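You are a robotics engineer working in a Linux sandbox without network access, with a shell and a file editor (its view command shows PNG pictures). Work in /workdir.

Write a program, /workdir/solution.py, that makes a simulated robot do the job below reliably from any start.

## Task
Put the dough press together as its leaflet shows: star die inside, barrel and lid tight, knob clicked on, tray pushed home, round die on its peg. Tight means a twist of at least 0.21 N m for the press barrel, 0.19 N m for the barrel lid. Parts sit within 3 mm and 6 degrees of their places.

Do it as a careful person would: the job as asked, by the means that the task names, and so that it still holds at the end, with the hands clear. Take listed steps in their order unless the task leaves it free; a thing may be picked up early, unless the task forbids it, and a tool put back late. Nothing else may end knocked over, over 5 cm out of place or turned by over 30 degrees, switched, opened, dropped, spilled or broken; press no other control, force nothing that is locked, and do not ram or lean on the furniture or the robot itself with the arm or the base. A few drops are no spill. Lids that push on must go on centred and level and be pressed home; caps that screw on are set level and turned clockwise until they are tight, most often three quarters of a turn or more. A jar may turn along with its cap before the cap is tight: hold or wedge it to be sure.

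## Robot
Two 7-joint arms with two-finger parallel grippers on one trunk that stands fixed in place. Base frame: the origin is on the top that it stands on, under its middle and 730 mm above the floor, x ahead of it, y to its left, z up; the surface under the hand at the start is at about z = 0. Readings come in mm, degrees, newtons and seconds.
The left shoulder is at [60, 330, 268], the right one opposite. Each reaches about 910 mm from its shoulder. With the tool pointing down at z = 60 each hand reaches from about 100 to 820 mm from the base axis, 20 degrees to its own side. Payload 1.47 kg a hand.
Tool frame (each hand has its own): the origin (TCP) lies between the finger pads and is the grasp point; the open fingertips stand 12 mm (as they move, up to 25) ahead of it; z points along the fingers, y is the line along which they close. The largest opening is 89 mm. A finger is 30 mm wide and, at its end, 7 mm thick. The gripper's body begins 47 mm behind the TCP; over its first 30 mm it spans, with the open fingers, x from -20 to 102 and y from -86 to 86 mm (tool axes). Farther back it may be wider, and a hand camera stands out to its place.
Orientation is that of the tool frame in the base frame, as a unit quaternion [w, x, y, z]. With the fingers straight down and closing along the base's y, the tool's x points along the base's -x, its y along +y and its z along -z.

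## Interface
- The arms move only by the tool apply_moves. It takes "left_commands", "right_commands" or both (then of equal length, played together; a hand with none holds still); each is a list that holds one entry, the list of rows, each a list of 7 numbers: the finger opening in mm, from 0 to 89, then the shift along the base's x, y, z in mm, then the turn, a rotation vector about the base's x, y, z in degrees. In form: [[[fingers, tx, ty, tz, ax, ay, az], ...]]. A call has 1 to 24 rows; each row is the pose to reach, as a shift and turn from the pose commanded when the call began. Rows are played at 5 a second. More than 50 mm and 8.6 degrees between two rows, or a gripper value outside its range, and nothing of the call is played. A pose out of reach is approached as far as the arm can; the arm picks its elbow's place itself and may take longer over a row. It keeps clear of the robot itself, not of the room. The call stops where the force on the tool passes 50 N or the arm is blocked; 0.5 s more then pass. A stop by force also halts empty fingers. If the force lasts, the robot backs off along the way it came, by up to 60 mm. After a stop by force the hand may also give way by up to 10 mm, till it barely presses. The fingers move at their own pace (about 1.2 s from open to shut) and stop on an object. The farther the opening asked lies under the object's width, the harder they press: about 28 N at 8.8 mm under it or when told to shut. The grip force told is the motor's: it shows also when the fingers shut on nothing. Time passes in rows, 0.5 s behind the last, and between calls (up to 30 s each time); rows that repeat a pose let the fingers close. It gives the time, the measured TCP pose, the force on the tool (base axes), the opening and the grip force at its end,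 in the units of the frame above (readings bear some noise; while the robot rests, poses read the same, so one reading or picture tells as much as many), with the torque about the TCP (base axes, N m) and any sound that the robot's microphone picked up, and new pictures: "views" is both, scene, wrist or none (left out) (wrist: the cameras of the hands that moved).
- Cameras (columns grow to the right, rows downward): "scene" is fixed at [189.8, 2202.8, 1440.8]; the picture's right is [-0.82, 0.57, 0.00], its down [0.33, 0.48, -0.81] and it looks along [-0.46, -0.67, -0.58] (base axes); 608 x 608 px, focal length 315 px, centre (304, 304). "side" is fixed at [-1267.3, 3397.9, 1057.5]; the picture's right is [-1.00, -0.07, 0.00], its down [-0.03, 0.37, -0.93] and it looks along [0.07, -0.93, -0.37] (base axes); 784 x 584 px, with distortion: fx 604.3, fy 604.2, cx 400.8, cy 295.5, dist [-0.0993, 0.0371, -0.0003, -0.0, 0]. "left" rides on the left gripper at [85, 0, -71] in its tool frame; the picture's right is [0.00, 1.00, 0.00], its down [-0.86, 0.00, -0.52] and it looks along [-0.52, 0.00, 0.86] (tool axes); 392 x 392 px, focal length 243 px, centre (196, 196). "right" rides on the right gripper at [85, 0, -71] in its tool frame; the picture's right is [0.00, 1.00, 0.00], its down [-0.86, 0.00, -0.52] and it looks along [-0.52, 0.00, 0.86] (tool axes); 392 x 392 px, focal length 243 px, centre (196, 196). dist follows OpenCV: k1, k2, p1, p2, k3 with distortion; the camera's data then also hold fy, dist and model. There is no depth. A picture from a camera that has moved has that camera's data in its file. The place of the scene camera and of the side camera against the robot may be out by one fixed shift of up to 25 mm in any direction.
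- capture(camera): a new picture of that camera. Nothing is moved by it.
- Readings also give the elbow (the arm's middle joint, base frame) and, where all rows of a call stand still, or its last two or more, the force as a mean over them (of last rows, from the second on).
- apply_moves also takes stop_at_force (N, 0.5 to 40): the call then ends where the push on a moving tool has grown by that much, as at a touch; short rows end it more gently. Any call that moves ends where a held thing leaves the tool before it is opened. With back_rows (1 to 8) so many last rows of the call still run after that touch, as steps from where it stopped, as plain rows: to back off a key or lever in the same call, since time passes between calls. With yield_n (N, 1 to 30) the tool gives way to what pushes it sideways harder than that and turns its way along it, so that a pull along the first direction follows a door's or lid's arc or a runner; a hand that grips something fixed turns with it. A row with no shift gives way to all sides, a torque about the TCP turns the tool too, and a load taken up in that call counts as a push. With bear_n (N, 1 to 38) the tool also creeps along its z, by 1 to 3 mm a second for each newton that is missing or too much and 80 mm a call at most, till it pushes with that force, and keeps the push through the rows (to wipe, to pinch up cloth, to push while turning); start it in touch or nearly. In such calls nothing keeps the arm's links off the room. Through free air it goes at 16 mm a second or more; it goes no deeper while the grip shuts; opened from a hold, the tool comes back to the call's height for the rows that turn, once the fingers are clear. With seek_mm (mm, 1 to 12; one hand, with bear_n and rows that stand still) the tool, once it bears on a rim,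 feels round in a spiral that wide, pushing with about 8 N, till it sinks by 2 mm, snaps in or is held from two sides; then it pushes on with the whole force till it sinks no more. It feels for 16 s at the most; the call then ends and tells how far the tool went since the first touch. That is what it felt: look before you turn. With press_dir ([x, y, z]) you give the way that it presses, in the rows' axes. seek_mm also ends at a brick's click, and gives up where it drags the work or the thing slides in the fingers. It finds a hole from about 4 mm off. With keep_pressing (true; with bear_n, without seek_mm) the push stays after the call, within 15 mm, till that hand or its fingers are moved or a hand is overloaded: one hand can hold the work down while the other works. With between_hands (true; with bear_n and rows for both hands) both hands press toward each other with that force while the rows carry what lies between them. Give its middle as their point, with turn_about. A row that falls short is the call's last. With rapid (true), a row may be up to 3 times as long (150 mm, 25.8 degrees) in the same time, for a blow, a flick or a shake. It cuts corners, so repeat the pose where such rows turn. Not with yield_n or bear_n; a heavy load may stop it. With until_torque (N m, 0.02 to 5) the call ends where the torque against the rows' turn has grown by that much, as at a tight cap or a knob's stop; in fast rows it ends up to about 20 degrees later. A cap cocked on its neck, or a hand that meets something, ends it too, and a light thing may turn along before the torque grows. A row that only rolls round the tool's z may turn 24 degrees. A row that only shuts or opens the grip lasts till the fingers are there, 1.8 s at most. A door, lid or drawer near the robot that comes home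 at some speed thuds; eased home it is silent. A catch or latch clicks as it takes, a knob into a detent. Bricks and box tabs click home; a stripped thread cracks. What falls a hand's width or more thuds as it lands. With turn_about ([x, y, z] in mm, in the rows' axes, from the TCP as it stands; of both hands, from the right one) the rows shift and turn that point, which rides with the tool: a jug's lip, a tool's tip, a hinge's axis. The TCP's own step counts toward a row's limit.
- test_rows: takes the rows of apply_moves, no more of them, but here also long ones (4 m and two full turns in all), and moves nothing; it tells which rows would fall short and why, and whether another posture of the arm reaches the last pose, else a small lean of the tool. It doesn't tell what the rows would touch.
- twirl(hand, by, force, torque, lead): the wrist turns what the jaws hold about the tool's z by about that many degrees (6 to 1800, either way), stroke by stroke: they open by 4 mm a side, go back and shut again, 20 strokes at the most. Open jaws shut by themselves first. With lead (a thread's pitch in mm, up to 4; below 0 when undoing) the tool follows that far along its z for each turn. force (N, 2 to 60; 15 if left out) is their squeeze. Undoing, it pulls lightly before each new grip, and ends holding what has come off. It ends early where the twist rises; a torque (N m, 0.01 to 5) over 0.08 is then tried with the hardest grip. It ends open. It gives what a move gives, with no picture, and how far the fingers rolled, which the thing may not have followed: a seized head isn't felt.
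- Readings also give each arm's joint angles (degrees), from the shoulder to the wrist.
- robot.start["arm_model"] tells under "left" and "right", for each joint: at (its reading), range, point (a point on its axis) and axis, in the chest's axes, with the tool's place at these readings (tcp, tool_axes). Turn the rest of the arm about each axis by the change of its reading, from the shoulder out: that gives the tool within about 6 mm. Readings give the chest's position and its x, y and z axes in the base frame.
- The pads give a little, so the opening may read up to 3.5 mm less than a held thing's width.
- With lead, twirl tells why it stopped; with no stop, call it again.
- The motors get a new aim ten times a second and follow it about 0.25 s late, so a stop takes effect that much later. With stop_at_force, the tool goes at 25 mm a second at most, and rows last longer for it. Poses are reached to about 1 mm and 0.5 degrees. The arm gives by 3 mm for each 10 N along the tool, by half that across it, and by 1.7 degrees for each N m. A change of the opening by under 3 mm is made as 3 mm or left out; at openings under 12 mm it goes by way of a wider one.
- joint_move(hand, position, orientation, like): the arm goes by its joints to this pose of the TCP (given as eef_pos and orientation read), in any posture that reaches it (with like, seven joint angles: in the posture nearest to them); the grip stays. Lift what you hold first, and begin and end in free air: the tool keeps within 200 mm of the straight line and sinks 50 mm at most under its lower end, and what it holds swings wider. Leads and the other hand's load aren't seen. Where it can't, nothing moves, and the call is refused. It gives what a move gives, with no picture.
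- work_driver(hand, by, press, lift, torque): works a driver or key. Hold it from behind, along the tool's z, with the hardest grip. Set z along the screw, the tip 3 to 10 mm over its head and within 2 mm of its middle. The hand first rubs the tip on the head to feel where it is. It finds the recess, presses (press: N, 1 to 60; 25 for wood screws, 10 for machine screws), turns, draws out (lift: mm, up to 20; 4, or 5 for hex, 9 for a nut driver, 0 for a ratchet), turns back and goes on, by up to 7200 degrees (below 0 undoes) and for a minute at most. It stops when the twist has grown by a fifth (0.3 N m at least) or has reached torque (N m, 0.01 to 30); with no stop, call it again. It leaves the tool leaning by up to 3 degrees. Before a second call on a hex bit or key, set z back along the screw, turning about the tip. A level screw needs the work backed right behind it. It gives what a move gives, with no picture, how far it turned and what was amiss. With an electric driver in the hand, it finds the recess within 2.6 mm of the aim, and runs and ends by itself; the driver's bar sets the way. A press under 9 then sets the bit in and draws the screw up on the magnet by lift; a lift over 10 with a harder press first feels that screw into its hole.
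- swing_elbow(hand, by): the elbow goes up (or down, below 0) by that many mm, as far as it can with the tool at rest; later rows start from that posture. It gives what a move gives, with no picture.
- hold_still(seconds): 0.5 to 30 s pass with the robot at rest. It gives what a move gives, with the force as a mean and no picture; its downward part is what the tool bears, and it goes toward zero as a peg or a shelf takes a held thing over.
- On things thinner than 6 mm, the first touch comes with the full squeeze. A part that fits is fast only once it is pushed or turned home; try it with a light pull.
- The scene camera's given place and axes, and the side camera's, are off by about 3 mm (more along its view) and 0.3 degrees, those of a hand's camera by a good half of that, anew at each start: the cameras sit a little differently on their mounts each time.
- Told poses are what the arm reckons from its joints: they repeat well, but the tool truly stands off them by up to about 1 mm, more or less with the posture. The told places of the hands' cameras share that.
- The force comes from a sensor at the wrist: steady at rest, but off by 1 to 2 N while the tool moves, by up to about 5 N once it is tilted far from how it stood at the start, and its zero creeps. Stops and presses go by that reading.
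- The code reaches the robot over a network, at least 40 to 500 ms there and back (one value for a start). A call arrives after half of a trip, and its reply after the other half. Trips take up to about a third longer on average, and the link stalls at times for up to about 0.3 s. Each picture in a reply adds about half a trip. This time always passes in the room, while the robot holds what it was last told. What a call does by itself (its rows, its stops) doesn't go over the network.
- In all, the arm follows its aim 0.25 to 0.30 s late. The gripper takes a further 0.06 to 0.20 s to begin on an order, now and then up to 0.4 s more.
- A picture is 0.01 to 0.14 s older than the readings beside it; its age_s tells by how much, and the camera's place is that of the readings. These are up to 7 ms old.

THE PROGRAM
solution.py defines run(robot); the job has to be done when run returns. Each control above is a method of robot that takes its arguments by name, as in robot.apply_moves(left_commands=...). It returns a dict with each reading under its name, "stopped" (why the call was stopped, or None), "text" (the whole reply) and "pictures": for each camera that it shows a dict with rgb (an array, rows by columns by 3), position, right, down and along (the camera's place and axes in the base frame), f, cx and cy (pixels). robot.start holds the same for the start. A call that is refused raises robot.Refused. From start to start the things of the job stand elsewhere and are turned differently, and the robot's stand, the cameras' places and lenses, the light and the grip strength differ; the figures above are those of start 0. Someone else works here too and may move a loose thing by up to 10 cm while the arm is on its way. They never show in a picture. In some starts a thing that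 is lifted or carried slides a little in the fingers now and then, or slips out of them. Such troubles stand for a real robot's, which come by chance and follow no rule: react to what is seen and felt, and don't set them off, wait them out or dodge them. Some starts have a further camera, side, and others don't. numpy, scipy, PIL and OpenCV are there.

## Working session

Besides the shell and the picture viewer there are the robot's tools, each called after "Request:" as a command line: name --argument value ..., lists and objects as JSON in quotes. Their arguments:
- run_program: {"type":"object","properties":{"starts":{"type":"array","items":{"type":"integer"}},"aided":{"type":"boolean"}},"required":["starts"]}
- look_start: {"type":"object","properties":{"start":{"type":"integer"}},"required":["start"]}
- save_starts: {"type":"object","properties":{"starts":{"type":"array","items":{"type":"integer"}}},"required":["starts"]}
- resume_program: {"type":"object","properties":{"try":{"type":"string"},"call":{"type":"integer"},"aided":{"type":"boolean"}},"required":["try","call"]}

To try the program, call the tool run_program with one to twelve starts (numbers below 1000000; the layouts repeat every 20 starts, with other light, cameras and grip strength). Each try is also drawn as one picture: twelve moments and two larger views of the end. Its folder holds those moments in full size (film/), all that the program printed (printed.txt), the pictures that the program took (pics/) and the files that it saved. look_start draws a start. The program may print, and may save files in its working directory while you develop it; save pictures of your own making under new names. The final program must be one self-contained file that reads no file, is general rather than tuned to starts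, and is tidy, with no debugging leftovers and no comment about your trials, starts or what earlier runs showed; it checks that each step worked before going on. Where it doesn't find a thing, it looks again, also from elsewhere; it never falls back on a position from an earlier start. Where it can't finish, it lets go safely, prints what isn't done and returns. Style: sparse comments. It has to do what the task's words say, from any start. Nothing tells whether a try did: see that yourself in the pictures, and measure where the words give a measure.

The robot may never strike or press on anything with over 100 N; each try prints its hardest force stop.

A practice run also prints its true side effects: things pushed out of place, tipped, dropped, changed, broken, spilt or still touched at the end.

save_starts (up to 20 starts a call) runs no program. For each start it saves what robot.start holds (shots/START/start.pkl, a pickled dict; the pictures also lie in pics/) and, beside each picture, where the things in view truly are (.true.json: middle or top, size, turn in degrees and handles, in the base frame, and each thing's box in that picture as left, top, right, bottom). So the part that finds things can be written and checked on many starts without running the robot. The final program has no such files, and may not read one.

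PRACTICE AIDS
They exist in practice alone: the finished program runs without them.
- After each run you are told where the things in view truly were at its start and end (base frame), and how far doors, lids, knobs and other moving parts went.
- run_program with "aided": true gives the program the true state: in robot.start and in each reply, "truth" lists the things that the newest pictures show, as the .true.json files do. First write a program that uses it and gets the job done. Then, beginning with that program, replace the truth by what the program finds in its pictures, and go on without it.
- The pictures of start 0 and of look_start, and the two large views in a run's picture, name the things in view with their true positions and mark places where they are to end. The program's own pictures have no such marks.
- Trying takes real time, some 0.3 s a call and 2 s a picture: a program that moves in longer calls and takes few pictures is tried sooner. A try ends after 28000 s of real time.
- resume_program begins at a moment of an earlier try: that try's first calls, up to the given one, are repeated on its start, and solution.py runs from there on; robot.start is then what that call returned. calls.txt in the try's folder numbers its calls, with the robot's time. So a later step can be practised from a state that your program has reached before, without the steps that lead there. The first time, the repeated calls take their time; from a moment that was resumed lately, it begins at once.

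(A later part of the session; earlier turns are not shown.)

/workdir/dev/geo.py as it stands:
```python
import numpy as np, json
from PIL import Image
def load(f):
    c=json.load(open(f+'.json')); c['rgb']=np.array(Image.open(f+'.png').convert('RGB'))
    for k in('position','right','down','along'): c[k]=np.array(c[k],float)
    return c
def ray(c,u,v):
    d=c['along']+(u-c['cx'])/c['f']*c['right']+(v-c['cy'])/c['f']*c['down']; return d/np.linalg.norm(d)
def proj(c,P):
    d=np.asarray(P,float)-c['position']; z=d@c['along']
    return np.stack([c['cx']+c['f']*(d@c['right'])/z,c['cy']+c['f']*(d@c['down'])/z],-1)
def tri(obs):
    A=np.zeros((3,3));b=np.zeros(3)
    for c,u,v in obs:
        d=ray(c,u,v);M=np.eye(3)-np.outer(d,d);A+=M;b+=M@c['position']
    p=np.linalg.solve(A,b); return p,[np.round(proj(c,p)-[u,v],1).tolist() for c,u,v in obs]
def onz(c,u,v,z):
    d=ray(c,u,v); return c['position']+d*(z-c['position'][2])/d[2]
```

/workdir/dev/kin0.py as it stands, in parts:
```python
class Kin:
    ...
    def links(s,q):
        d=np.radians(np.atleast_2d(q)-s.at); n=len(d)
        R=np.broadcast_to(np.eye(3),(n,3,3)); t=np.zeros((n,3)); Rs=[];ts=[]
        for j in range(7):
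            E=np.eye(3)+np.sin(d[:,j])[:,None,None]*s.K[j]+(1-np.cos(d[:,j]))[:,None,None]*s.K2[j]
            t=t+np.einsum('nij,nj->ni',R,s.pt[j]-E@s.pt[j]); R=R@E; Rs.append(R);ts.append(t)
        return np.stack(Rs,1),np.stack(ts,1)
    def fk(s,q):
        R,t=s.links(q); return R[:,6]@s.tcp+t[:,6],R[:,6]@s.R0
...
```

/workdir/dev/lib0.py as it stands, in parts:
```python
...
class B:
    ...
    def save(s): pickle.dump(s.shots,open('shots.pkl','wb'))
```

View /workdir/v/a.png

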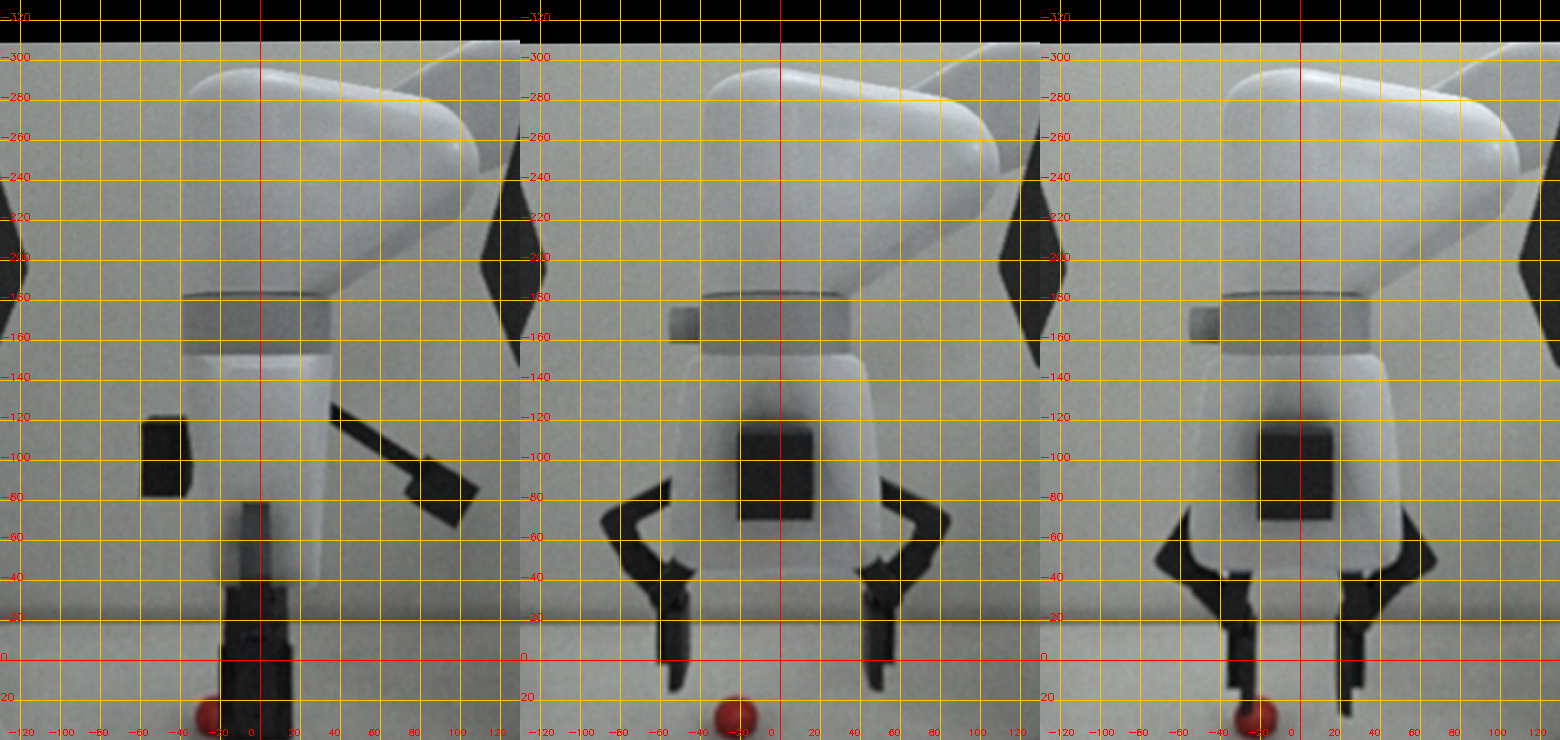

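View /workdir/v/b.png

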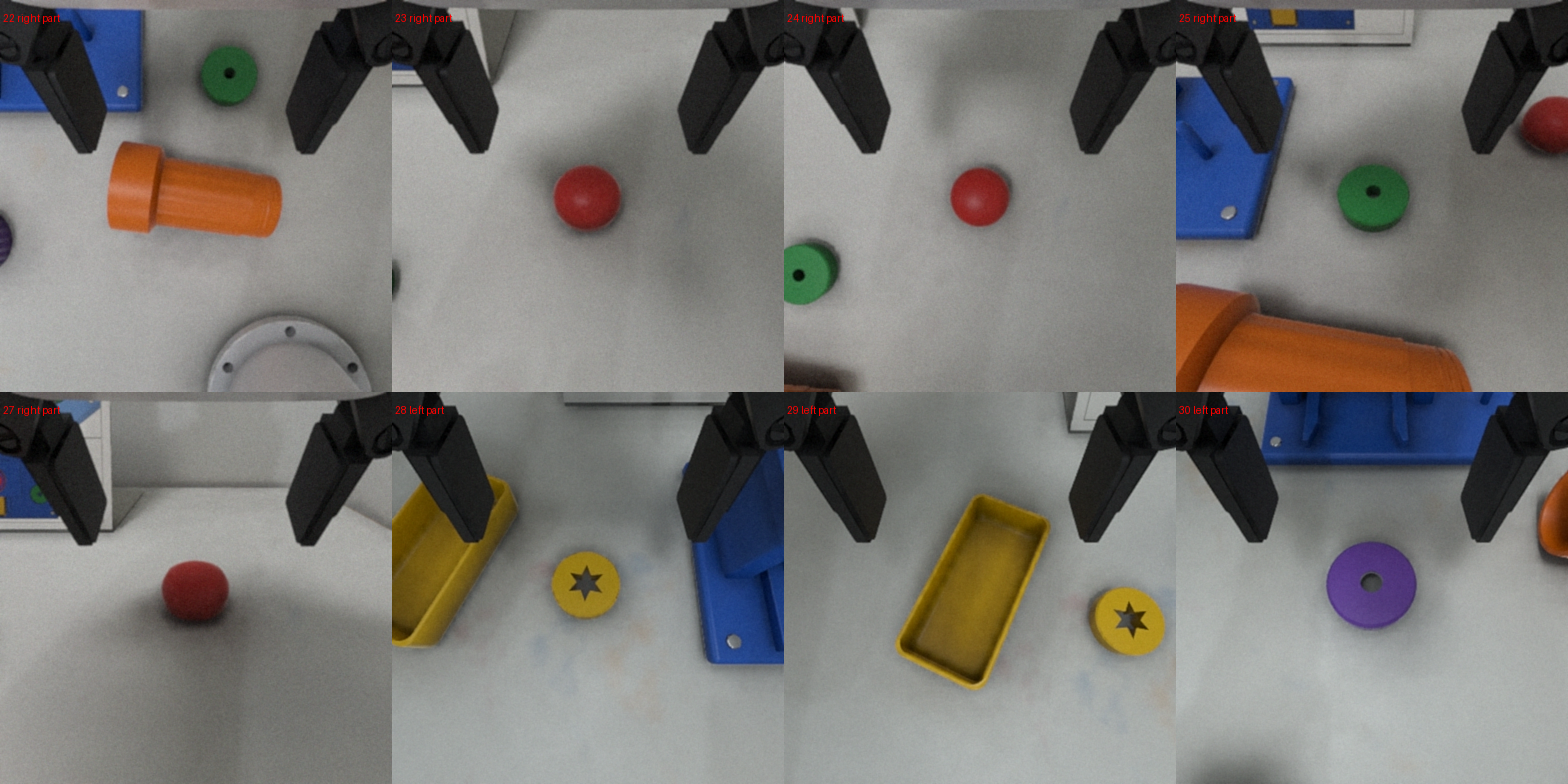

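```bash
cd /workdir; cat > dev/t3.py <<'EOF'
import sys,pickle,cv2; sys.path.insert(0,'dev')
from geo import *
exec(open('dev/lib0.py').read()); exec(open('dev/kin0.py').read())
BALLS=[ (0,0,0,200,52),(0,0,15,267,62),
 (1,0,85,267,55),(1,0,85,330,52),(1,0,60,385,52),(1,0,10,420,55),
 (2,0,0,470,50),(2,25,0,520,52),(2,52,10,560,56),
 (3,52,-65,560,48),(3,95,-65,530,45),(3,125,-55,490,45),(3,130,-20,440,45),(3,130,0,390,44),
 (4,130,0,345,42),(4,130,25,305,42),(4,130,60,265,38),(4,130,60,218,40),
 (5,130,0,218,44),(5,170,0,212,48),(5,206,0,225,44),(5,206,0,175,42),(5,206,0,135,40)]
def balls(start,h,q):
    k=Kin(start,h); R0,t0=k.links(np.zeros(7)); R,t=k.links(q)
    B=np.array(BALLS,float); L=B[:,0].astype(int); s=1 if h=='right' else -1
    P=B[:,1:4]*[1,s,1]+[k.pt[0][0],k.pt[0][1],0]
    Q=np.einsum('nji,nj->ni',R0[0,L],P-t0[0,L])
    return np.einsum('nij,nj->ni',R[0,L],Q)+t[0,L],B[:,4],L
def draw(c,start,st,hands):
    im=cv2.resize(c['rgb'],(784,784),interpolation=cv2.INTER_CUBIC); sc=784/c['rgb'].shape[0]
    for h in hands:
        P,r,L=balls(start,h,st[h+'_joint angles'])
        for p,rr,l in zip(P,r,L):
            d=p-c['position']; n=d/np.linalg.norm(d); a=np.cross(n,[0.3,0.5,0.8]);a/=np.linalg.norm(a);b=np.cross(n,a)
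            th=np.linspace(0,6.283,30)[:,None]
            pts=p+rr*(np.cos(th)*a+np.sin(th)*b)
            if ((pts-c['position'])@c['along']).min()<20: continue
            cv2.polylines(im,[(proj(c,pts)*sc).astype(np.int32)],True,[(255,0,0),(0,160,0),(0,0,255),(255,128,0),(200,0,200),(0,200,200)][l],1)
    return im
if __name__=='__main__':
    s0=pickle.load(open('shots/0/start.pkl','rb'))
    k=Kin(s0,'right'); R,t=k.links(np.zeros(7)); print((np.einsum('jab,jb->ja',R[0],k.pt)+t[0]).round(), np.einsum('jab,jb->ja',R[0],k.ax).round(2),k.fk(np.zeros(7)))
    S=pickle.load(open('runs/004_start0/shots.pkl','rb'))
    T=[draw(S[19],s0,S[19]['st'],['right'])[::-1,::-1],draw(S[20],s0,S[20]['st'],['left'])[::-1,::-1]]
    U=[]
    for i in (3,13):
        s=pickle.load(open(f'shots/{i}/start.pkl','rb')); U.append(draw(s['pictures']['scene'],s,s,['left','right']))
    Image.fromarray(np.vstack([np.hstack(T),np.hstack(U)])).save('v/a.png')
EOF
python3 dev/t3.py
```

```text
[[  60. -330.  268.]
 [  60. -330.  268.]
 [  60. -330.  561.]
 [ 112. -330.  561.]
 [  35. -330.  904.]
 [  35. -330.  904.]
 [ -41. -330. 1000.]] [[ 0.  0.  1.]
 [-0.  1.  0.]
 [-0. -0.  1.]
 [-0.  1. -0.]
 [-0.  0.  1.]
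 [-0.  1. -0.]
 [ 0.  0.  1.]] (array([[ -41.19336568, -329.80356996, 1150.25162653]]), array([[[-9.99999998e-01,  4.18432206e-05,  4.58227613e-05],
        [-4.18393414e-05, -9.99999996e-01,  8.46542210e-05],
        [ 4.58263033e-05,  8.46523037e-05,  9.99999995e-01]]]))
```

View /workdir/v/a.png

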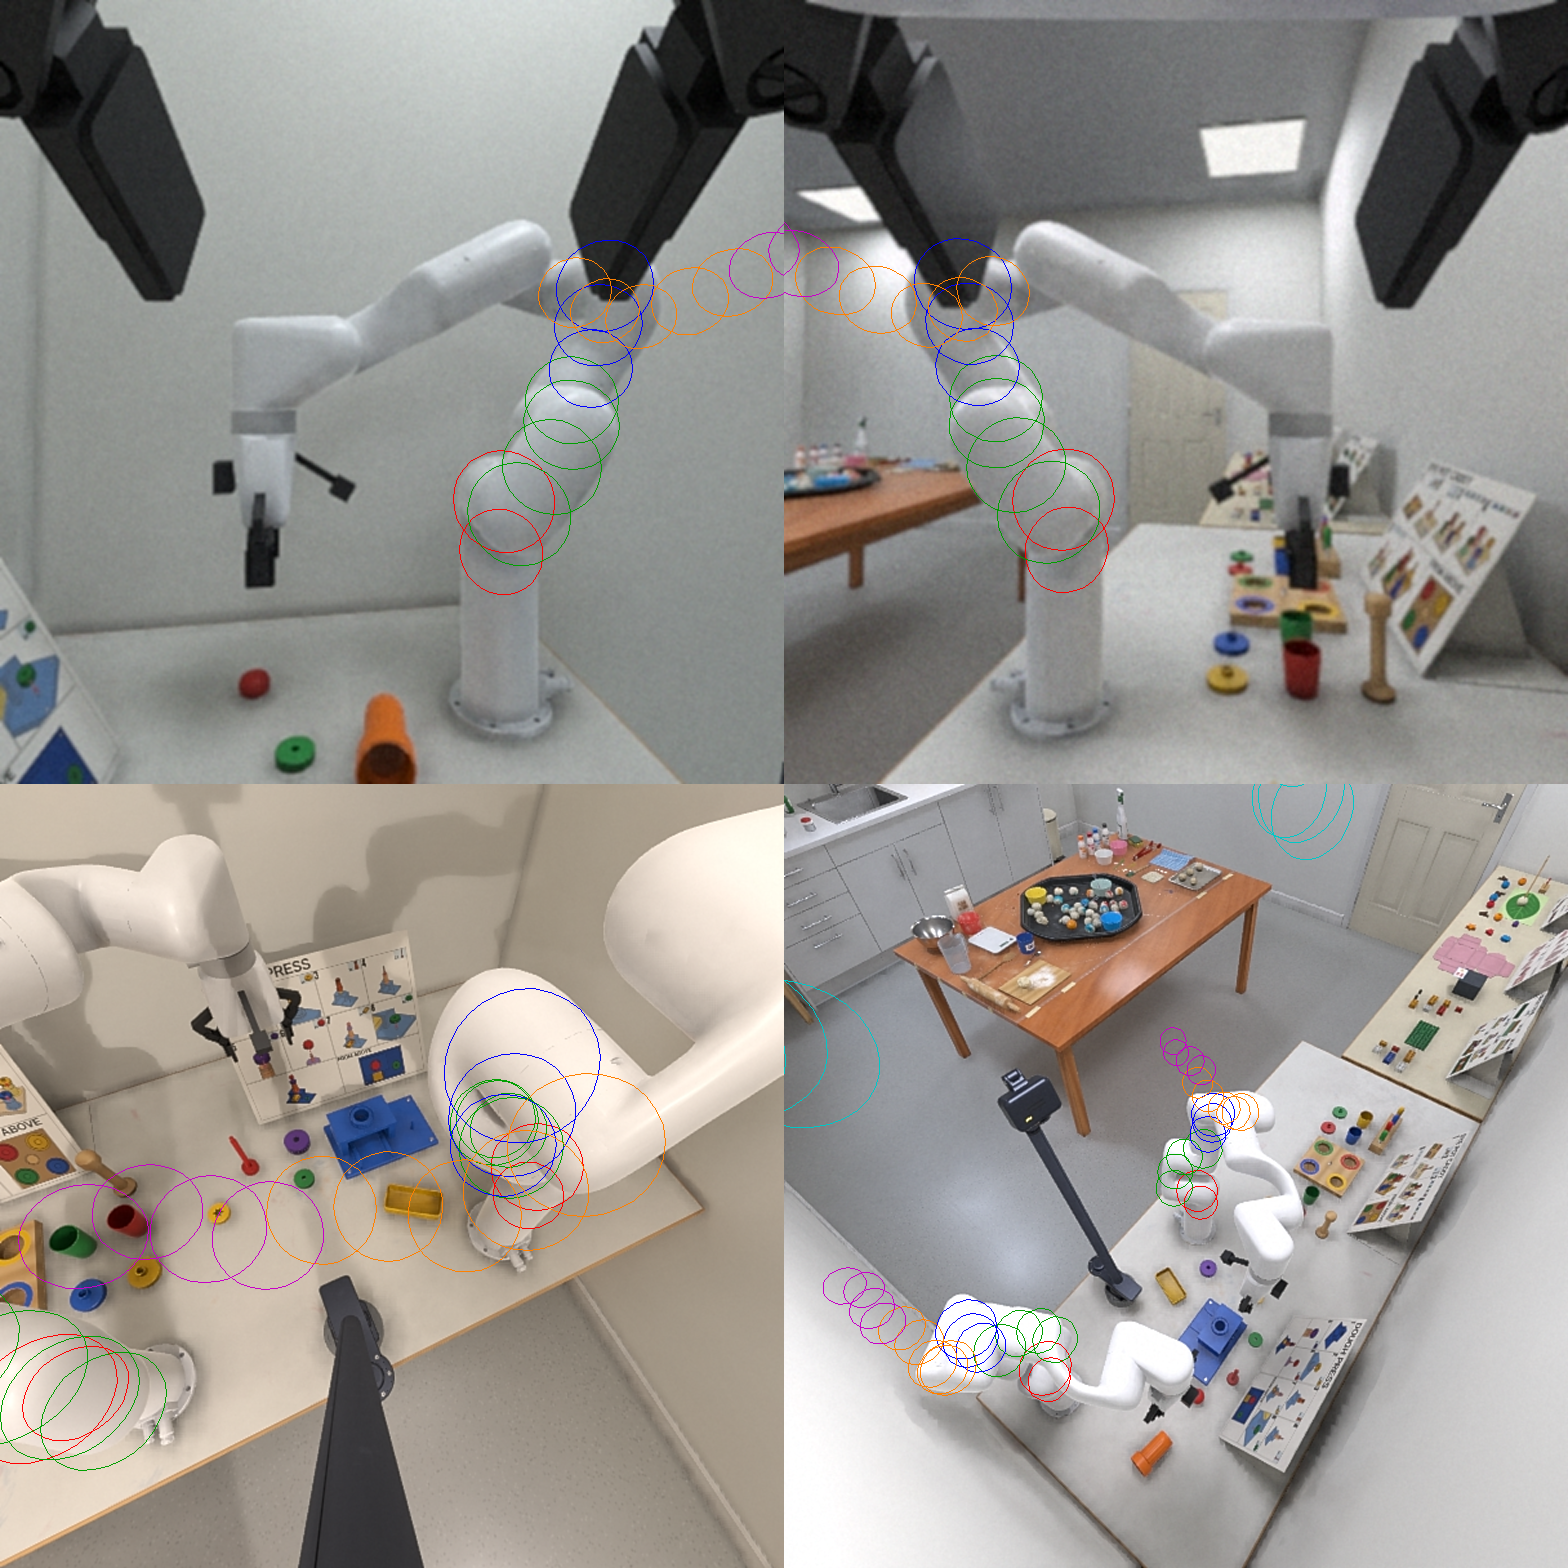

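```bash
cd /workdir; python3 - <<'EOF'
import re
s=open('dev/t3.py').read()
a=s.index('BALLS=['); b=s.index('def balls')
s=s[:a]+'''BALLS=[ (0,0,0,200,52),(0,0,15,267,62),
 (1,0,85,267,55),(1,0,85,330,52),(1,0,60,385,52),(1,0,10,420,55),
 (2,0,0,470,50),(2,25,0,520,52),(2,52,0,560,56),
 (3,52,-85,560,48),(3,25,-95,610,40),(3,0,-75,650,38),(3,-25,-30,665,40),(3,-25,5,665,48),(3,-25,0,720,46),
 (4,-25,0,775,44),(4,-25,-35,815,40),(4,-25,-70,855,36),(4,-25,-70,904,40),
 (5,-25,0,904,42),(5,-65,0,905,48),(5,-101,0,895,44),(5,-101,0,945,42),(5,-101,0,985,40)]
'''+s[b:]
open('dev/t3.py','w').write(s)
EOF
python3 dev/t3.py >/dev/null
```

```text
(no output)
```

View /workdir/v/a.png

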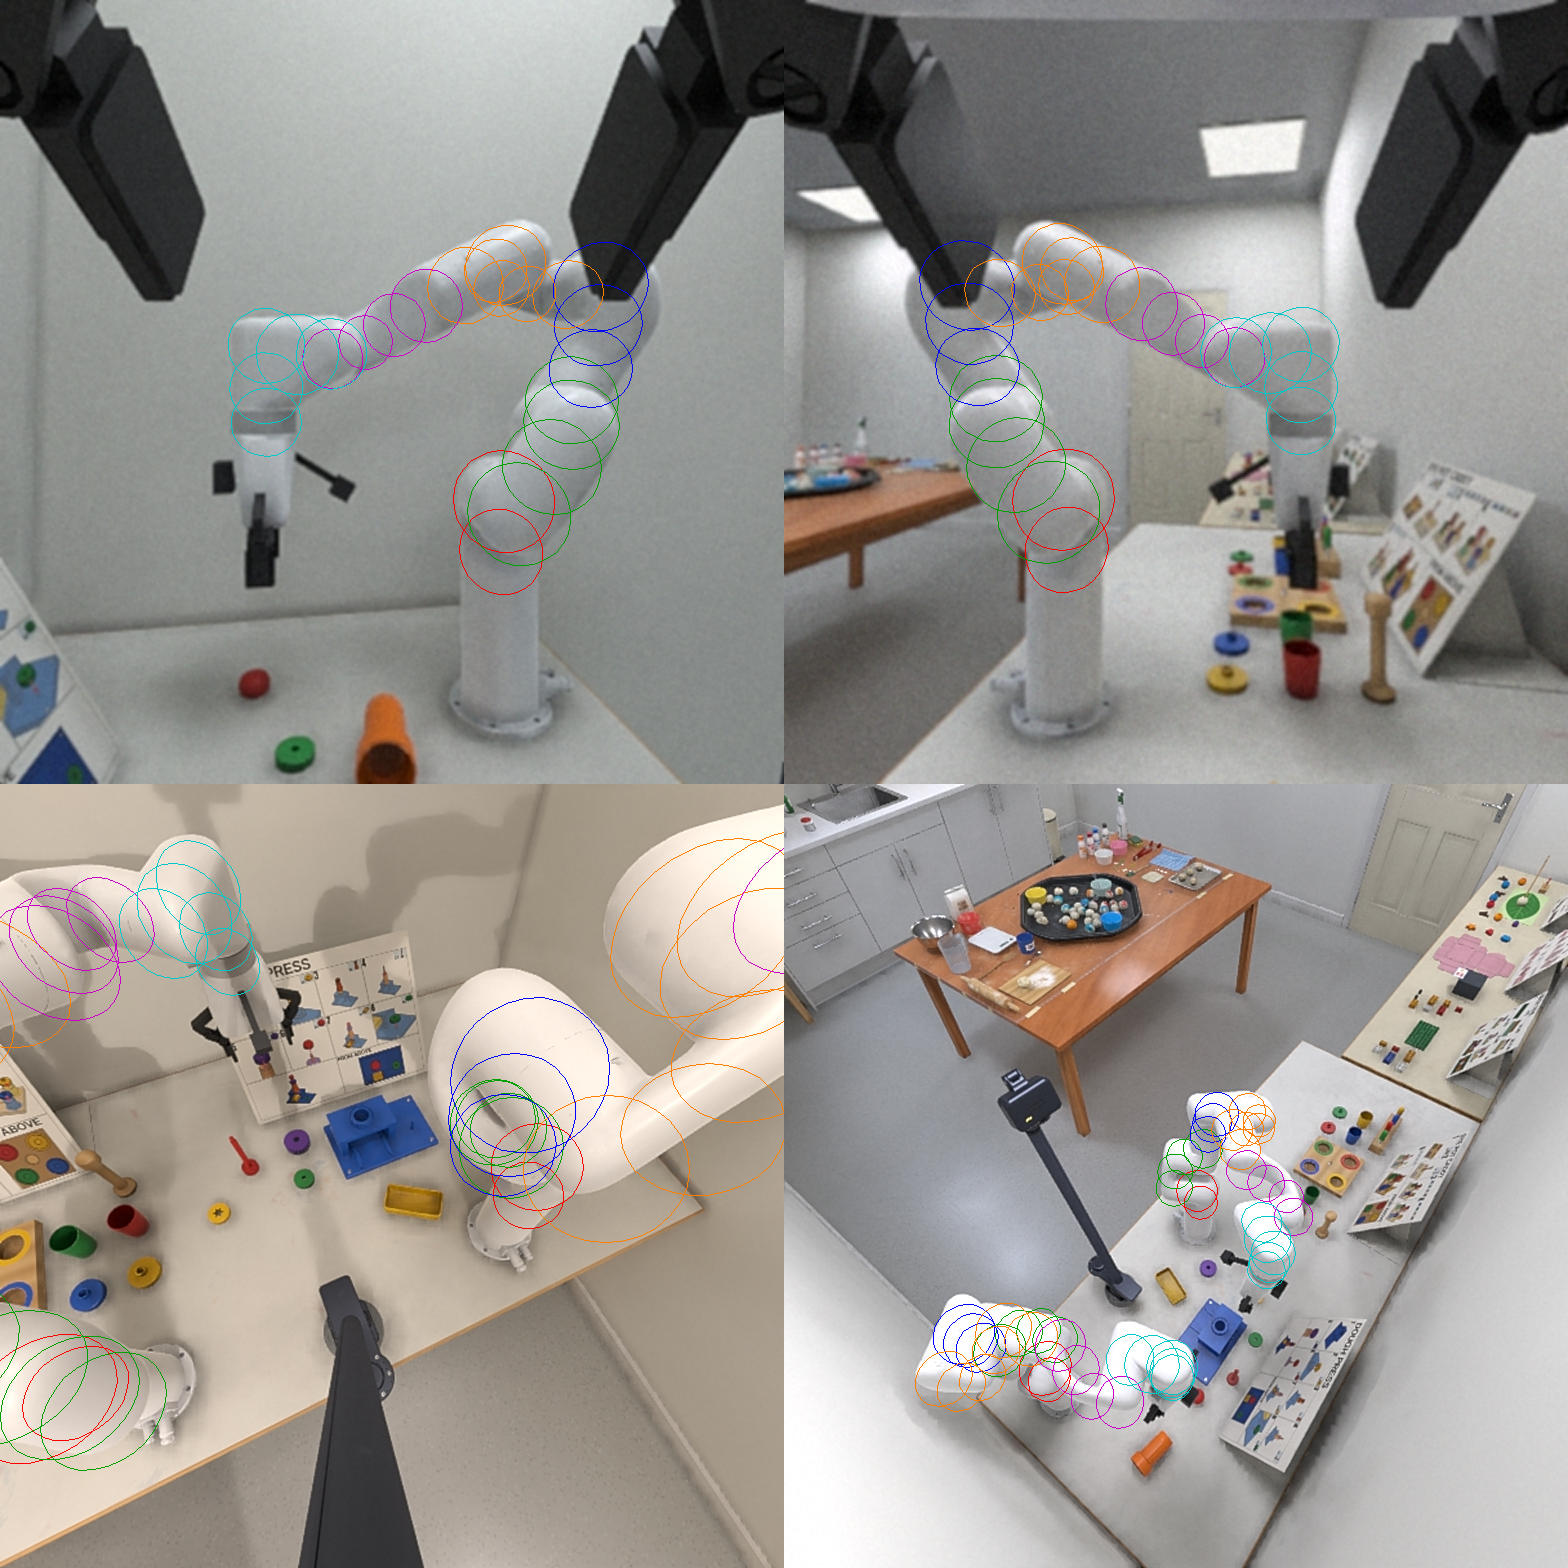

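```bash
cd /workdir; cat > dev/t4.py <<'EOF'
import sys,pickle,cv2,json; sys.path.insert(0,'dev')
import numpy as np
from collections import defaultdict
def bal(rgb):
    f=rgb.astype(np.float32); mx=f.max(2); mn=f.min(2)
    g=(mx-mn<0.3*mx)&(mx>70)&(mx<250); w=np.median(f[g]/f[g].mean(1,keepdims=True),0)
    return f/w,w,np.median(f[g])
D=defaultdict(list); H=np.zeros(72,int)
for i in range(20):
    s=pickle.load(open(f'shots/{i}/start.pkl','rb'))
    for c in('left','right'):
        f,w,lv=bal(s['pictures'][c]['rgb']); hsv=cv2.cvtColor(cv2.GaussianBlur(f,(0,0),0.7),cv2.COLOR_RGB2HSV)
        m=(hsv[...,1]>0.5)&(hsv[...,1]*hsv[...,2]>25)
        H+=np.histogram(hsv[...,0][m],72,(0,360))[0]
        for o in json.load(open(f'shots/{i}/pics/000_{c}.true.json'))['things']:
            if 'box' in o and 'leaf' not in o['name']:
                l,t,r,b=o['box']; mm=np.zeros_like(m); mm[t:b,l:r]=1; mm&=(hsv[...,1]>0.3)&(hsv[...,1]*hsv[...,2]>15)
                mm=cv2.erode(mm.astype(np.uint8),np.ones((3,3)))>0
                if mm.sum()>40:
                    x=hsv[mm].copy()
                    if o['name'] in('plunger','palm knob'): x[:,0]=(x[:,0]+180)%360-180
                    D[o['name']].append(np.r_[np.percentile(x[:,0],[10,50,90]),np.percentile(x[:,1],[10,50]),np.percentile(x[:,2]*x[:,1]/lv,[10,50])])
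np.set_printoptions(suppress=True,linewidth=200,precision=2)
for k,v in D.items():
    v=np.array(v); print(k,len(v)); print('  ',np.percentile(v,5,0),np.median(v,0),np.percentile(v,95,0))
print(dict(zip(range(0,360,5),H.tolist())))
EOF
python3 dev/t4.py
```

```text
star die 22
   [41.89 42.95 43.63  0.49  0.55  0.41  0.7 ] [43.19 45.16 45.84  0.65  0.76  0.56  0.83] [43.84 45.9  46.47  0.7   0.81  0.65  0.97]
plunger 23
   [-136.05    0.27    1.37    0.5     0.59    0.28    0.43] [-0.26  1.54  2.62  0.63  0.7   0.42  0.51] [1.63 2.25 4.45 0.68 0.74 0.45 0.56]
catch tray 13
   [39.5  41.42 43.76  0.52  0.6   0.43  0.6 ] [40.74 42.31 44.02  0.64  0.75  0.48  0.62] [41.82 43.45 45.26  0.73  0.84  0.55  0.7 ]
round die 14
   [129.85 131.85 132.84   0.36   0.38   0.27   0.34] [132.61 133.56 134.44   0.51   0.55   0.34   0.4 ] [135.17 136.33 137.41   0.53   0.58   0.4    0.46]
palm knob 17
   [-0.31  1.15  2.25  0.6   0.71  0.39  0.55] [0.2  1.73 2.73 0.63 0.72 0.54 0.67] [0.91 2.07 3.28 0.66 0.74 0.63 0.75]
barrel lid 16
   [261.24 262.2  263.04   0.47   0.5    0.27   0.39] [262.86 263.73 264.59   0.52   0.55   0.39   0.45] [264.03 264.54 265.47   0.54   0.57   0.44   0.53]
press barrel 20
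   [17.53 21.48 23.44  0.57  0.79  0.43  0.59] [19.64 22.82 24.    0.67  0.8   0.66  0.88] [21.   23.4  24.61  0.72  0.85  0.77  0.99]
caddy handle 5
   [30.28 31.78 32.93  0.37  0.42  0.25  0.33] [30.54 32.04 33.42  0.38  0.43  0.25  0.34] [30.97 32.72 34.86  0.39  0.44  0.31  0.37]
dye pot 2
   [ 0.48  1.77 22.22  0.51  0.66  0.28  0.38] [  0.77   2.24 181.73   0.51   0.77   0.29   0.4 ] [  1.05   2.72 341.25   0.52   0.88   0.29   0.42]
{0: 25713, 5: 360, 10: 1150, 15: 8808, 20: 39904, 25: 533, 30: 555, 35: 5600, 40: 46962, 45: 6123, 50: 0, 55: 0, 60: 0, 65: 0, 70: 0, 75: 0, 80: 0, 85: 0, 90: 0, 95: 0, 100: 0, 105: 0, 110: 0, 115: 3, 120: 19, 125: 630, 130: 5767, 135: 1106, 140: 408, 145: 141, 150: 63, 155: 37, 160: 22, 165: 20, 170: 21, 175: 14, 180: 34, 185: 102, 190: 210, 195: 312, 200: 360, 205: 496, 210: 820, 215: 3775, 220: 572831, 225: 19757, 230: 640, 235: 53, 240: 2, 245: 0, 250: 1, 255: 4, 260: 12532, 265: 4207, 270: 381, 275: 53, 280: 12, 285: 0, 290: 1, 295: 0, 300: 1, 305: 2, 310: 41, 315: 75, 320: 117, 325: 234, 330: 302, 335: 329, 340: 330, 345: 463, 350: 629, 355: 4210}
```

```bash
cd /workdir; cat > dev/p0_head.py <<'EOF'
"""Assemble the dough press in the leaflet's order, guided by the two wrist cameras and by touch."""
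import itertools
from dataclasses import dataclass

import cv2
import numpy as np
from scipy.ndimage import map_coordinates
from scipy.optimize import least_squares
from scipy.spatial.transform import Rotation

X, Y, Z = np.eye(3)
HANDS = ("left", "right")
DOWN = np.diag([-1.0, 1.0, -1.0])
CAMERA_AT = np.array([85.0, 0.0, -71.0])
CAMERA_ALONG = np.array([-0.515, 0.0, 0.857])


class Trouble(Exception):
    """A step went wrong; it may be tried again."""


def turn(axis, degrees):
    return Rotation.from_rotvec(np.radians(degrees) * np.asarray(axis, float)).as_matrix()


def rotvec(R):
    return np.degrees(Rotation.from_matrix(R).as_rotvec())


def norm(v):
    return np.linalg.norm(v, axis=-1)


def heading(v):
    return float(np.degrees(np.arctan2(v[1], v[0])))


def wrap(angle, period=360.0):
    return (angle + period / 2) % period - period / 2


def tip_reach(opening):
    """How far the fingertips stand ahead of the TCP."""
    return float(np.interp(opening, [0, 12, 25, 43, 56, 70, 89], [24.2, 25.0, 25.0, 23.8, 21.5, 18.4, 12.4]))


@dataclass
class Pose:
    p: np.ndarray
    R: np.ndarray

    def __mul__(self, other):
        return Pose(self.at(other.p), self.R @ other.R)

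    def at(self, points):
        return np.asarray(points, float) @ self.R.T + self.p

    def inverse(self):
        return Pose(-self.p @ self.R, self.R.T)

    def shifted(self, by):
        return Pose(self.p + by, self.R)
EOF
cat > dev/p1_shapes.py <<'EOF'


# Shapes, each a list of convex pieces in the part's own frame (origin under its foot, z up)

def lathe(*rings):
    a = np.linspace(0, 2 * np.pi, 40, endpoint=False)
    return np.vstack([np.c_[r * np.cos(a), r * np.sin(a), np.full(len(a), z)] for r, z in rings])


def slab(x0, x1, y0, y1, z0, z1, corner=0.0):
    points = []
    for k, (x, y) in enumerate([(x1 - corner, y1 - corner), (x0 + corner, y1 - corner),
                                (x0 + corner, y0 + corner), (x1 - corner, y0 + corner)]):
        for a in np.radians(90 * k + np.linspace(0, 90, 4 if corner else 1)):
            points += [[x + corner * np.cos(a), y + corner * np.sin(a), z] for z in (z0, z1)]
    return np.array(points)
EOF
cat > dev/p2_vision.py <<'EOF'


# Vision

HUES = {"red": (2, 11), "orange": (22, 9), "yellow": (45, 11), "green": (133, 25),
        "blue": (222, 14), "purple": (265, 18)}


@dataclass
class Blob:
    area: int
    centre: np.ndarray
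    outline: np.ndarray
    hidden: float


class View:
    """One wrist picture: its camera, its coloured blobs and their sub-pixel outlines."""

    def __init__(self, picture, tool, opening, fix=None):
        axes = np.array([picture["right"], picture["down"], picture["along"]], float).T
        self.told = Pose(np.array(picture["position"], float), Rotation.from_matrix(axes).as_matrix())
        self.camera = self.told * fix if fix else self.told
        self.f, self.middle = float(picture["f"]), np.array([picture["cx"], picture["cy"]]) - 0.5
        self.tool = tool
        rgb = np.asarray(picture["rgb"], np.float32)[..., :3]
        top = rgb.max(2)
        grey = rgb[(top - rgb.min(2) < 0.3 * top) & (top > 50) & (top < 250)]
        if len(grey) > 500:
            rgb = rgb / np.median(grey / grey.mean(1, keepdims=True), 0) * (160 / np.percentile(grey, 70))
        self.rgb = cv2.GaussianBlur(rgb.astype(np.float32), (0, 0), 0.7)
        self.hue, self.saturation, self.value = cv2.split(cv2.cvtColor(self.rgb, cv2.COLOR_RGB2HSV))
        self.coloured = (self.saturation > 0.3) & (self.saturation * self.value > 16)
        self.blind = self.finger_mask(opening)
        self.cache = {}

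    def project(self, points, camera=None):
        c = camera or self.camera
        d = (np.asarray(points, float) - c.p) @ c.R
        return self.middle + self.f * d[..., :2] / np.maximum(d[..., 2:], 8.0)

    def on_level(self, pixels, z):
        pixels = np.asarray(pixels, float)
        rays = np.concatenate([(pixels - self.middle) / self.f, np.ones(pixels.shape[:-1] + (1,))], -1)
        rays = rays @ self.camera.R.T
        return self.camera.p + rays * (z - self.camera.p[2]) / np.minimum(rays[..., 2:], -0.02)

    def paint(self, pieces):
        mask = np.zeros(self.hue.shape, np.uint8)
        for piece in pieces:
            hull = cv2.convexHull(np.clip(self.project(piece), -4000, 4000).astype(np.float32))
            cv2.fillConvexPoly(mask, np.round(hull * 8).astype(np.int32), 1, shift=3)
        return mask > 0

    def finger_mask(self, opening):
        tip, g = tip_reach(opening), opening / 2
        pieces = [slab(-16, 16, g, g + 8, tip - 15, tip), slab(-16, 16, g, g + 15, tip - 52, tip - 13),
                  slab(-16, 16, g - 3, g + 25, tip - 75, tip - 45), slab(-9, 9, g, g + 48, tip - 90, tip - 55)]
        near = self.paint([self.tool.at(p * [1, s, 1]) for p in pieces for s in (1, -1)])
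        near = cv2.dilate(near.astype(np.uint8), np.ones((17, 17), np.uint8)) > 0
        dark = (self.value < 62) & (self.saturation * self.value < 14)
        mask = (near & dark).astype(np.uint8)
        mask = cv2.dilate(cv2.morphologyEx(mask, cv2.MORPH_OPEN, np.ones((3, 3), np.uint8)), np.ones((9, 9), np.uint8))
        mask[:3], mask[-14:], mask[:, :3], mask[:, -3:] = 1, 1, 1, 1
        return mask > 0

    def mask(self, colour):
        hue, spread = HUES[colour]
        return self.coloured & (np.abs(wrap(self.hue - hue)) < spread)

    def blobs(self, colour):
        if colour not in self.cache:
            mask = cv2.morphologyEx(self.mask(colour).astype(np.uint8), cv2.MORPH_OPEN, np.ones((3, 3), np.uint8))
            contours, _ = cv2.findContours(mask, cv2.RETR_EXTERNAL, cv2.CHAIN_APPROX_NONE)
            self.cache[colour] = [self.blob(c[:, 0]) for c in contours if cv2.contourArea(c) >= 30]
        return self.cache[colour]

    def blob(self, contour):
        points = contour.astype(float)
        moments = cv2.moments(contour)
        centre = np.array([moments["m10"], moments["m01"]]) / moments["m00"]
        along = np.roll(points, -3, 0) - np.roll(points, 3, 0)
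        out = np.c_[-along[:, 1], along[:, 0]] / np.maximum(norm(along), 1e-6)[:, None]
        steps = np.arange(-4.0, 3.6, 0.5)
        line = points[:, None] + steps[:, None] * out[:, None]
        rgb = np.stack([map_coordinates(self.rgb[..., k], [line[..., 1], line[..., 0]], order=1, mode="nearest")
                        for k in range(3)], -1)
        chroma = rgb - rgb.mean(-1, keepdims=True)
        inner, outer = chroma[:, :4].mean(1), chroma[:, -2:].mean(1)
        contrast = norm(inner - outer)
        level = np.einsum("nsk,nk->ns", chroma - outer[:, None], inner - outer) / np.maximum(contrast, 1)[:, None] ** 2
        edge = steps[3] + 0.5 * (np.clip((level[:, 3:] - 0.2) / 0.6, 0, 1).sum(1) - 0.5)
        seen = ~self.blind[contour[:, 1], contour[:, 0]]
        good = seen & (contrast > 8)
        return Blob(int(moments["m00"]), centre, (points + edge[:, None] * out)[good], 1 - seen.mean())

    def misfit(self, pixels, pieces, camera=None):
        """Signed distance, in pixels, from the silhouette of these pieces."""
        best = np.full(len(pixels), np.inf)
        for piece in pieces:
            flat = self.project(piece, camera)
            hull = flat[cv2.convexHull(flat.astype(np.float32), returnPoints=False)[:, 0]]
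            edges = np.roll(hull, -1, 0) - hull
            normals = np.c_[edges[:, 1], -edges[:, 0]] / np.maximum(norm(edges), 1e-9)[:, None]
            best = np.minimum(best, (pixels @ normals.T - (hull * normals).sum(1)).max(1))
        return best
EOF
cat > dev/common.py <<'EOF'
import pickle,json,sys,glob
from PIL import Image
for f in sorted(glob.glob('/workdir/dev/p[0-9]_*.py')): exec(compile(open(f).read(),f,'exec'))
np.set_printoptions(suppress=True,linewidth=200,precision=2)
def q2R(q): return Rotation.from_quat([q[1],q[2],q[3],q[0]]).as_matrix()
def startview(i,h):
    s=pickle.load(open(f'/workdir/shots/{i}/start.pkl','rb'))
    return View(s['pictures'][h],Pose(np.array(s[h+'_eef_pos']),q2R(s[h+'_orientation'])),89)
def shotview(s,g=None):
    if g is None: g=s['st'][s['hand']+'_grip_width'] if 'st' in s else 89
    return View(s,Pose(*s['pose']),g)
def overlay(v,pieces=(),pts=None,sc=3,crop=None):
    im=cv2.resize(np.clip(v.rgb,0,255).astype(np.uint8),None,fx=sc,fy=sc,interpolation=cv2.INTER_CUBIC)
    for p in pieces:
        h=cv2.convexHull(((v.project(p)+0.5)*sc-0.5).astype(np.float32))
        cv2.polylines(im,[np.round(h*8).astype(np.int32)],True,(255,255,255),1,cv2.LINE_AA,3)
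    if pts is not None:
        for q in pts:
            x,y=np.round((q+0.5)*sc-0.5).astype(int)
            if 0<=x<im.shape[1] and 0<=y<im.shape[0]: im[y,x]=(0,255,255)
    if crop is not None:
        c,w=crop; x,y=(np.array(c)*sc).astype(int); im=np.pad(im,((w,w),(w,w),(0,0)))[y+w//2:y+w//2+w,x+w//2:x+w//2+w]
    return im[::-1,::-1]
def tile(ims,cols,out):
    ims=list(ims); ims+= [np.zeros_like(ims[0])]*(-len(ims)%cols)
    Image.fromarray(np.vstack([np.hstack(ims[i:i+cols]) for i in range(0,len(ims),cols)])).save(out)
EOF
cat > dev/t5.py <<'EOF'
exec(open('dev/common.py').read())
def stand(d):
    px0,px1,py0,py1,pz,dx,dy,dz,dt,nr,nz,cr=d
    return [slab(px0,px1,py0,py1,0.5,pz-1.5,cr),slab(px0+1.5,px1-1.5,py0+1.5,py1-1.5,0,pz,cr-1),slab(-dx,dx,-dy,dy,dz-dt,dz),lathe((nr,dz),(nr,nz)),slab(-35,35,46,58,pz,dz),slab(-35,35,-58,-46,pz,dz)]
d0=np.array([-85,55,-141,73,12,38,63,72,9,25,86,4.])
V=[];init=[]
for i in range(20):
    for h in HANDS:
        v=startview(i,h); B=v.blobs('blue')
        if not B: continue
        b=max(B,key=lambda b:b.area)
        if b.area<6000 or b.hidden>0.05: continue
        c=v.on_level(b.centre,40)
        def res(x): return v.misfit(b.outline,[Pose(np.r_[x[:2],0],turn(Z,x[2])).at(p) for p in stand(d0)])
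        r=least_squares(res,[c[0]+10,c[1]+30,0],loss='soft_l1')
        print(i,h,r.x,np.median(np.abs(r.fun)).round(2),b.hidden)
        V.append((v,b.outline[::2]));init.append(np.r_[r.x,0])
def res(x):
    d=x[:12]; S=stand(d); out=[]
    for (v,o),y in zip(V,x[13:].reshape(-1,4)):
        out.append(v.misfit(o,[Pose(np.r_[y[:2],y[3]],turn(Z,y[2])).at(p) for p in S])-x[12]); out.append([y[3]*1.0])
    out.append((d-d0)*0.2)
    return np.concatenate(out)
r=least_squares(res,np.r_[d0,0,np.ravel(init)],loss='soft_l1',f_scale=0.5,max_nfev=15)
print(r.x[:13]); print(r.x[13:].reshape(-1,4)); print(np.median(np.abs(r.fun)))
tile([overlay(v,[Pose(np.r_[y[:2],y[3]],turn(Z,y[2])).at(p) for p in stand(r.x[:12])],o,3,(o.mean(0),620)) for (v,o),y in list(zip(V,r.x[13:].reshape(-1,4)))[:4]],2,'v/a.png')
EOF
time python3 dev/t5.py
```

```text
1 left [374.16  32.79   0.11] 0.39 0.0
1 right [372.91  29.7    0.  ] 0.9 0.0
2 left [373.51  28.97  -0.  ] 0.74 0.0
2 right [372.04  26.08  -0.11] 0.46 0.0
5 left [370.43  28.36  -0.09] 1.6 0.0
7 right [370.63  27.5   -0.27] 0.99 0.0
9 left [322.3   30.97   0.27] 1.02 0.0
10 right [320.99 -23.7   -0.42] 1.47 0.0
11 right [373.82 -71.3   -0.3 ] 1.44 0.0
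13 left [322.19  81.07   0.39] 1.07 0.0
14 left [369.81 -72.46   0.04] 1.3 0.0
17 left [373.79  32.11   0.02] 0.39 0.0
18 left [373.68  29.18  -0.17] 1.04 0.0
18 right [374.32  30.57  -0.18] 1.01 0.04313725490196074
19 left [369.26  30.06  -0.03] 1.63 0.0
[ -86.82   55.42 -143.29   73.43   11.72   38.06   62.74   72.14    7.54   25.     86.      4.49    0.3 ]
[[376.15  31.84   0.2   -4.11]
 [374.12  30.86   0.13  -0.1 ]
 [375.04  29.37   0.06  -2.03]
 [373.86  28.93  -0.02  -3.55]
 [371.73  29.94   0.11   2.49]
 [371.88  28.52  -0.11   0.35]
 [323.7   31.92   0.33   0.23]
 [322.31 -23.5   -0.02   2.77]
 [375.17 -70.63  -0.01   1.49]
 [323.68  81.87   0.38  -0.34]
 [371.36 -71.55   0.1    0.49]
 [375.66  31.41   0.11  -4.02]
 [375.17  29.87  -0.07  -0.41]
 [375.59  31.7   -0.12   0.75]
 [370.73  31.33   0.1    2.21]]
0.08173218432615192
real	0m19.961s
user	0m20.345s
sys	0m0.641s
```

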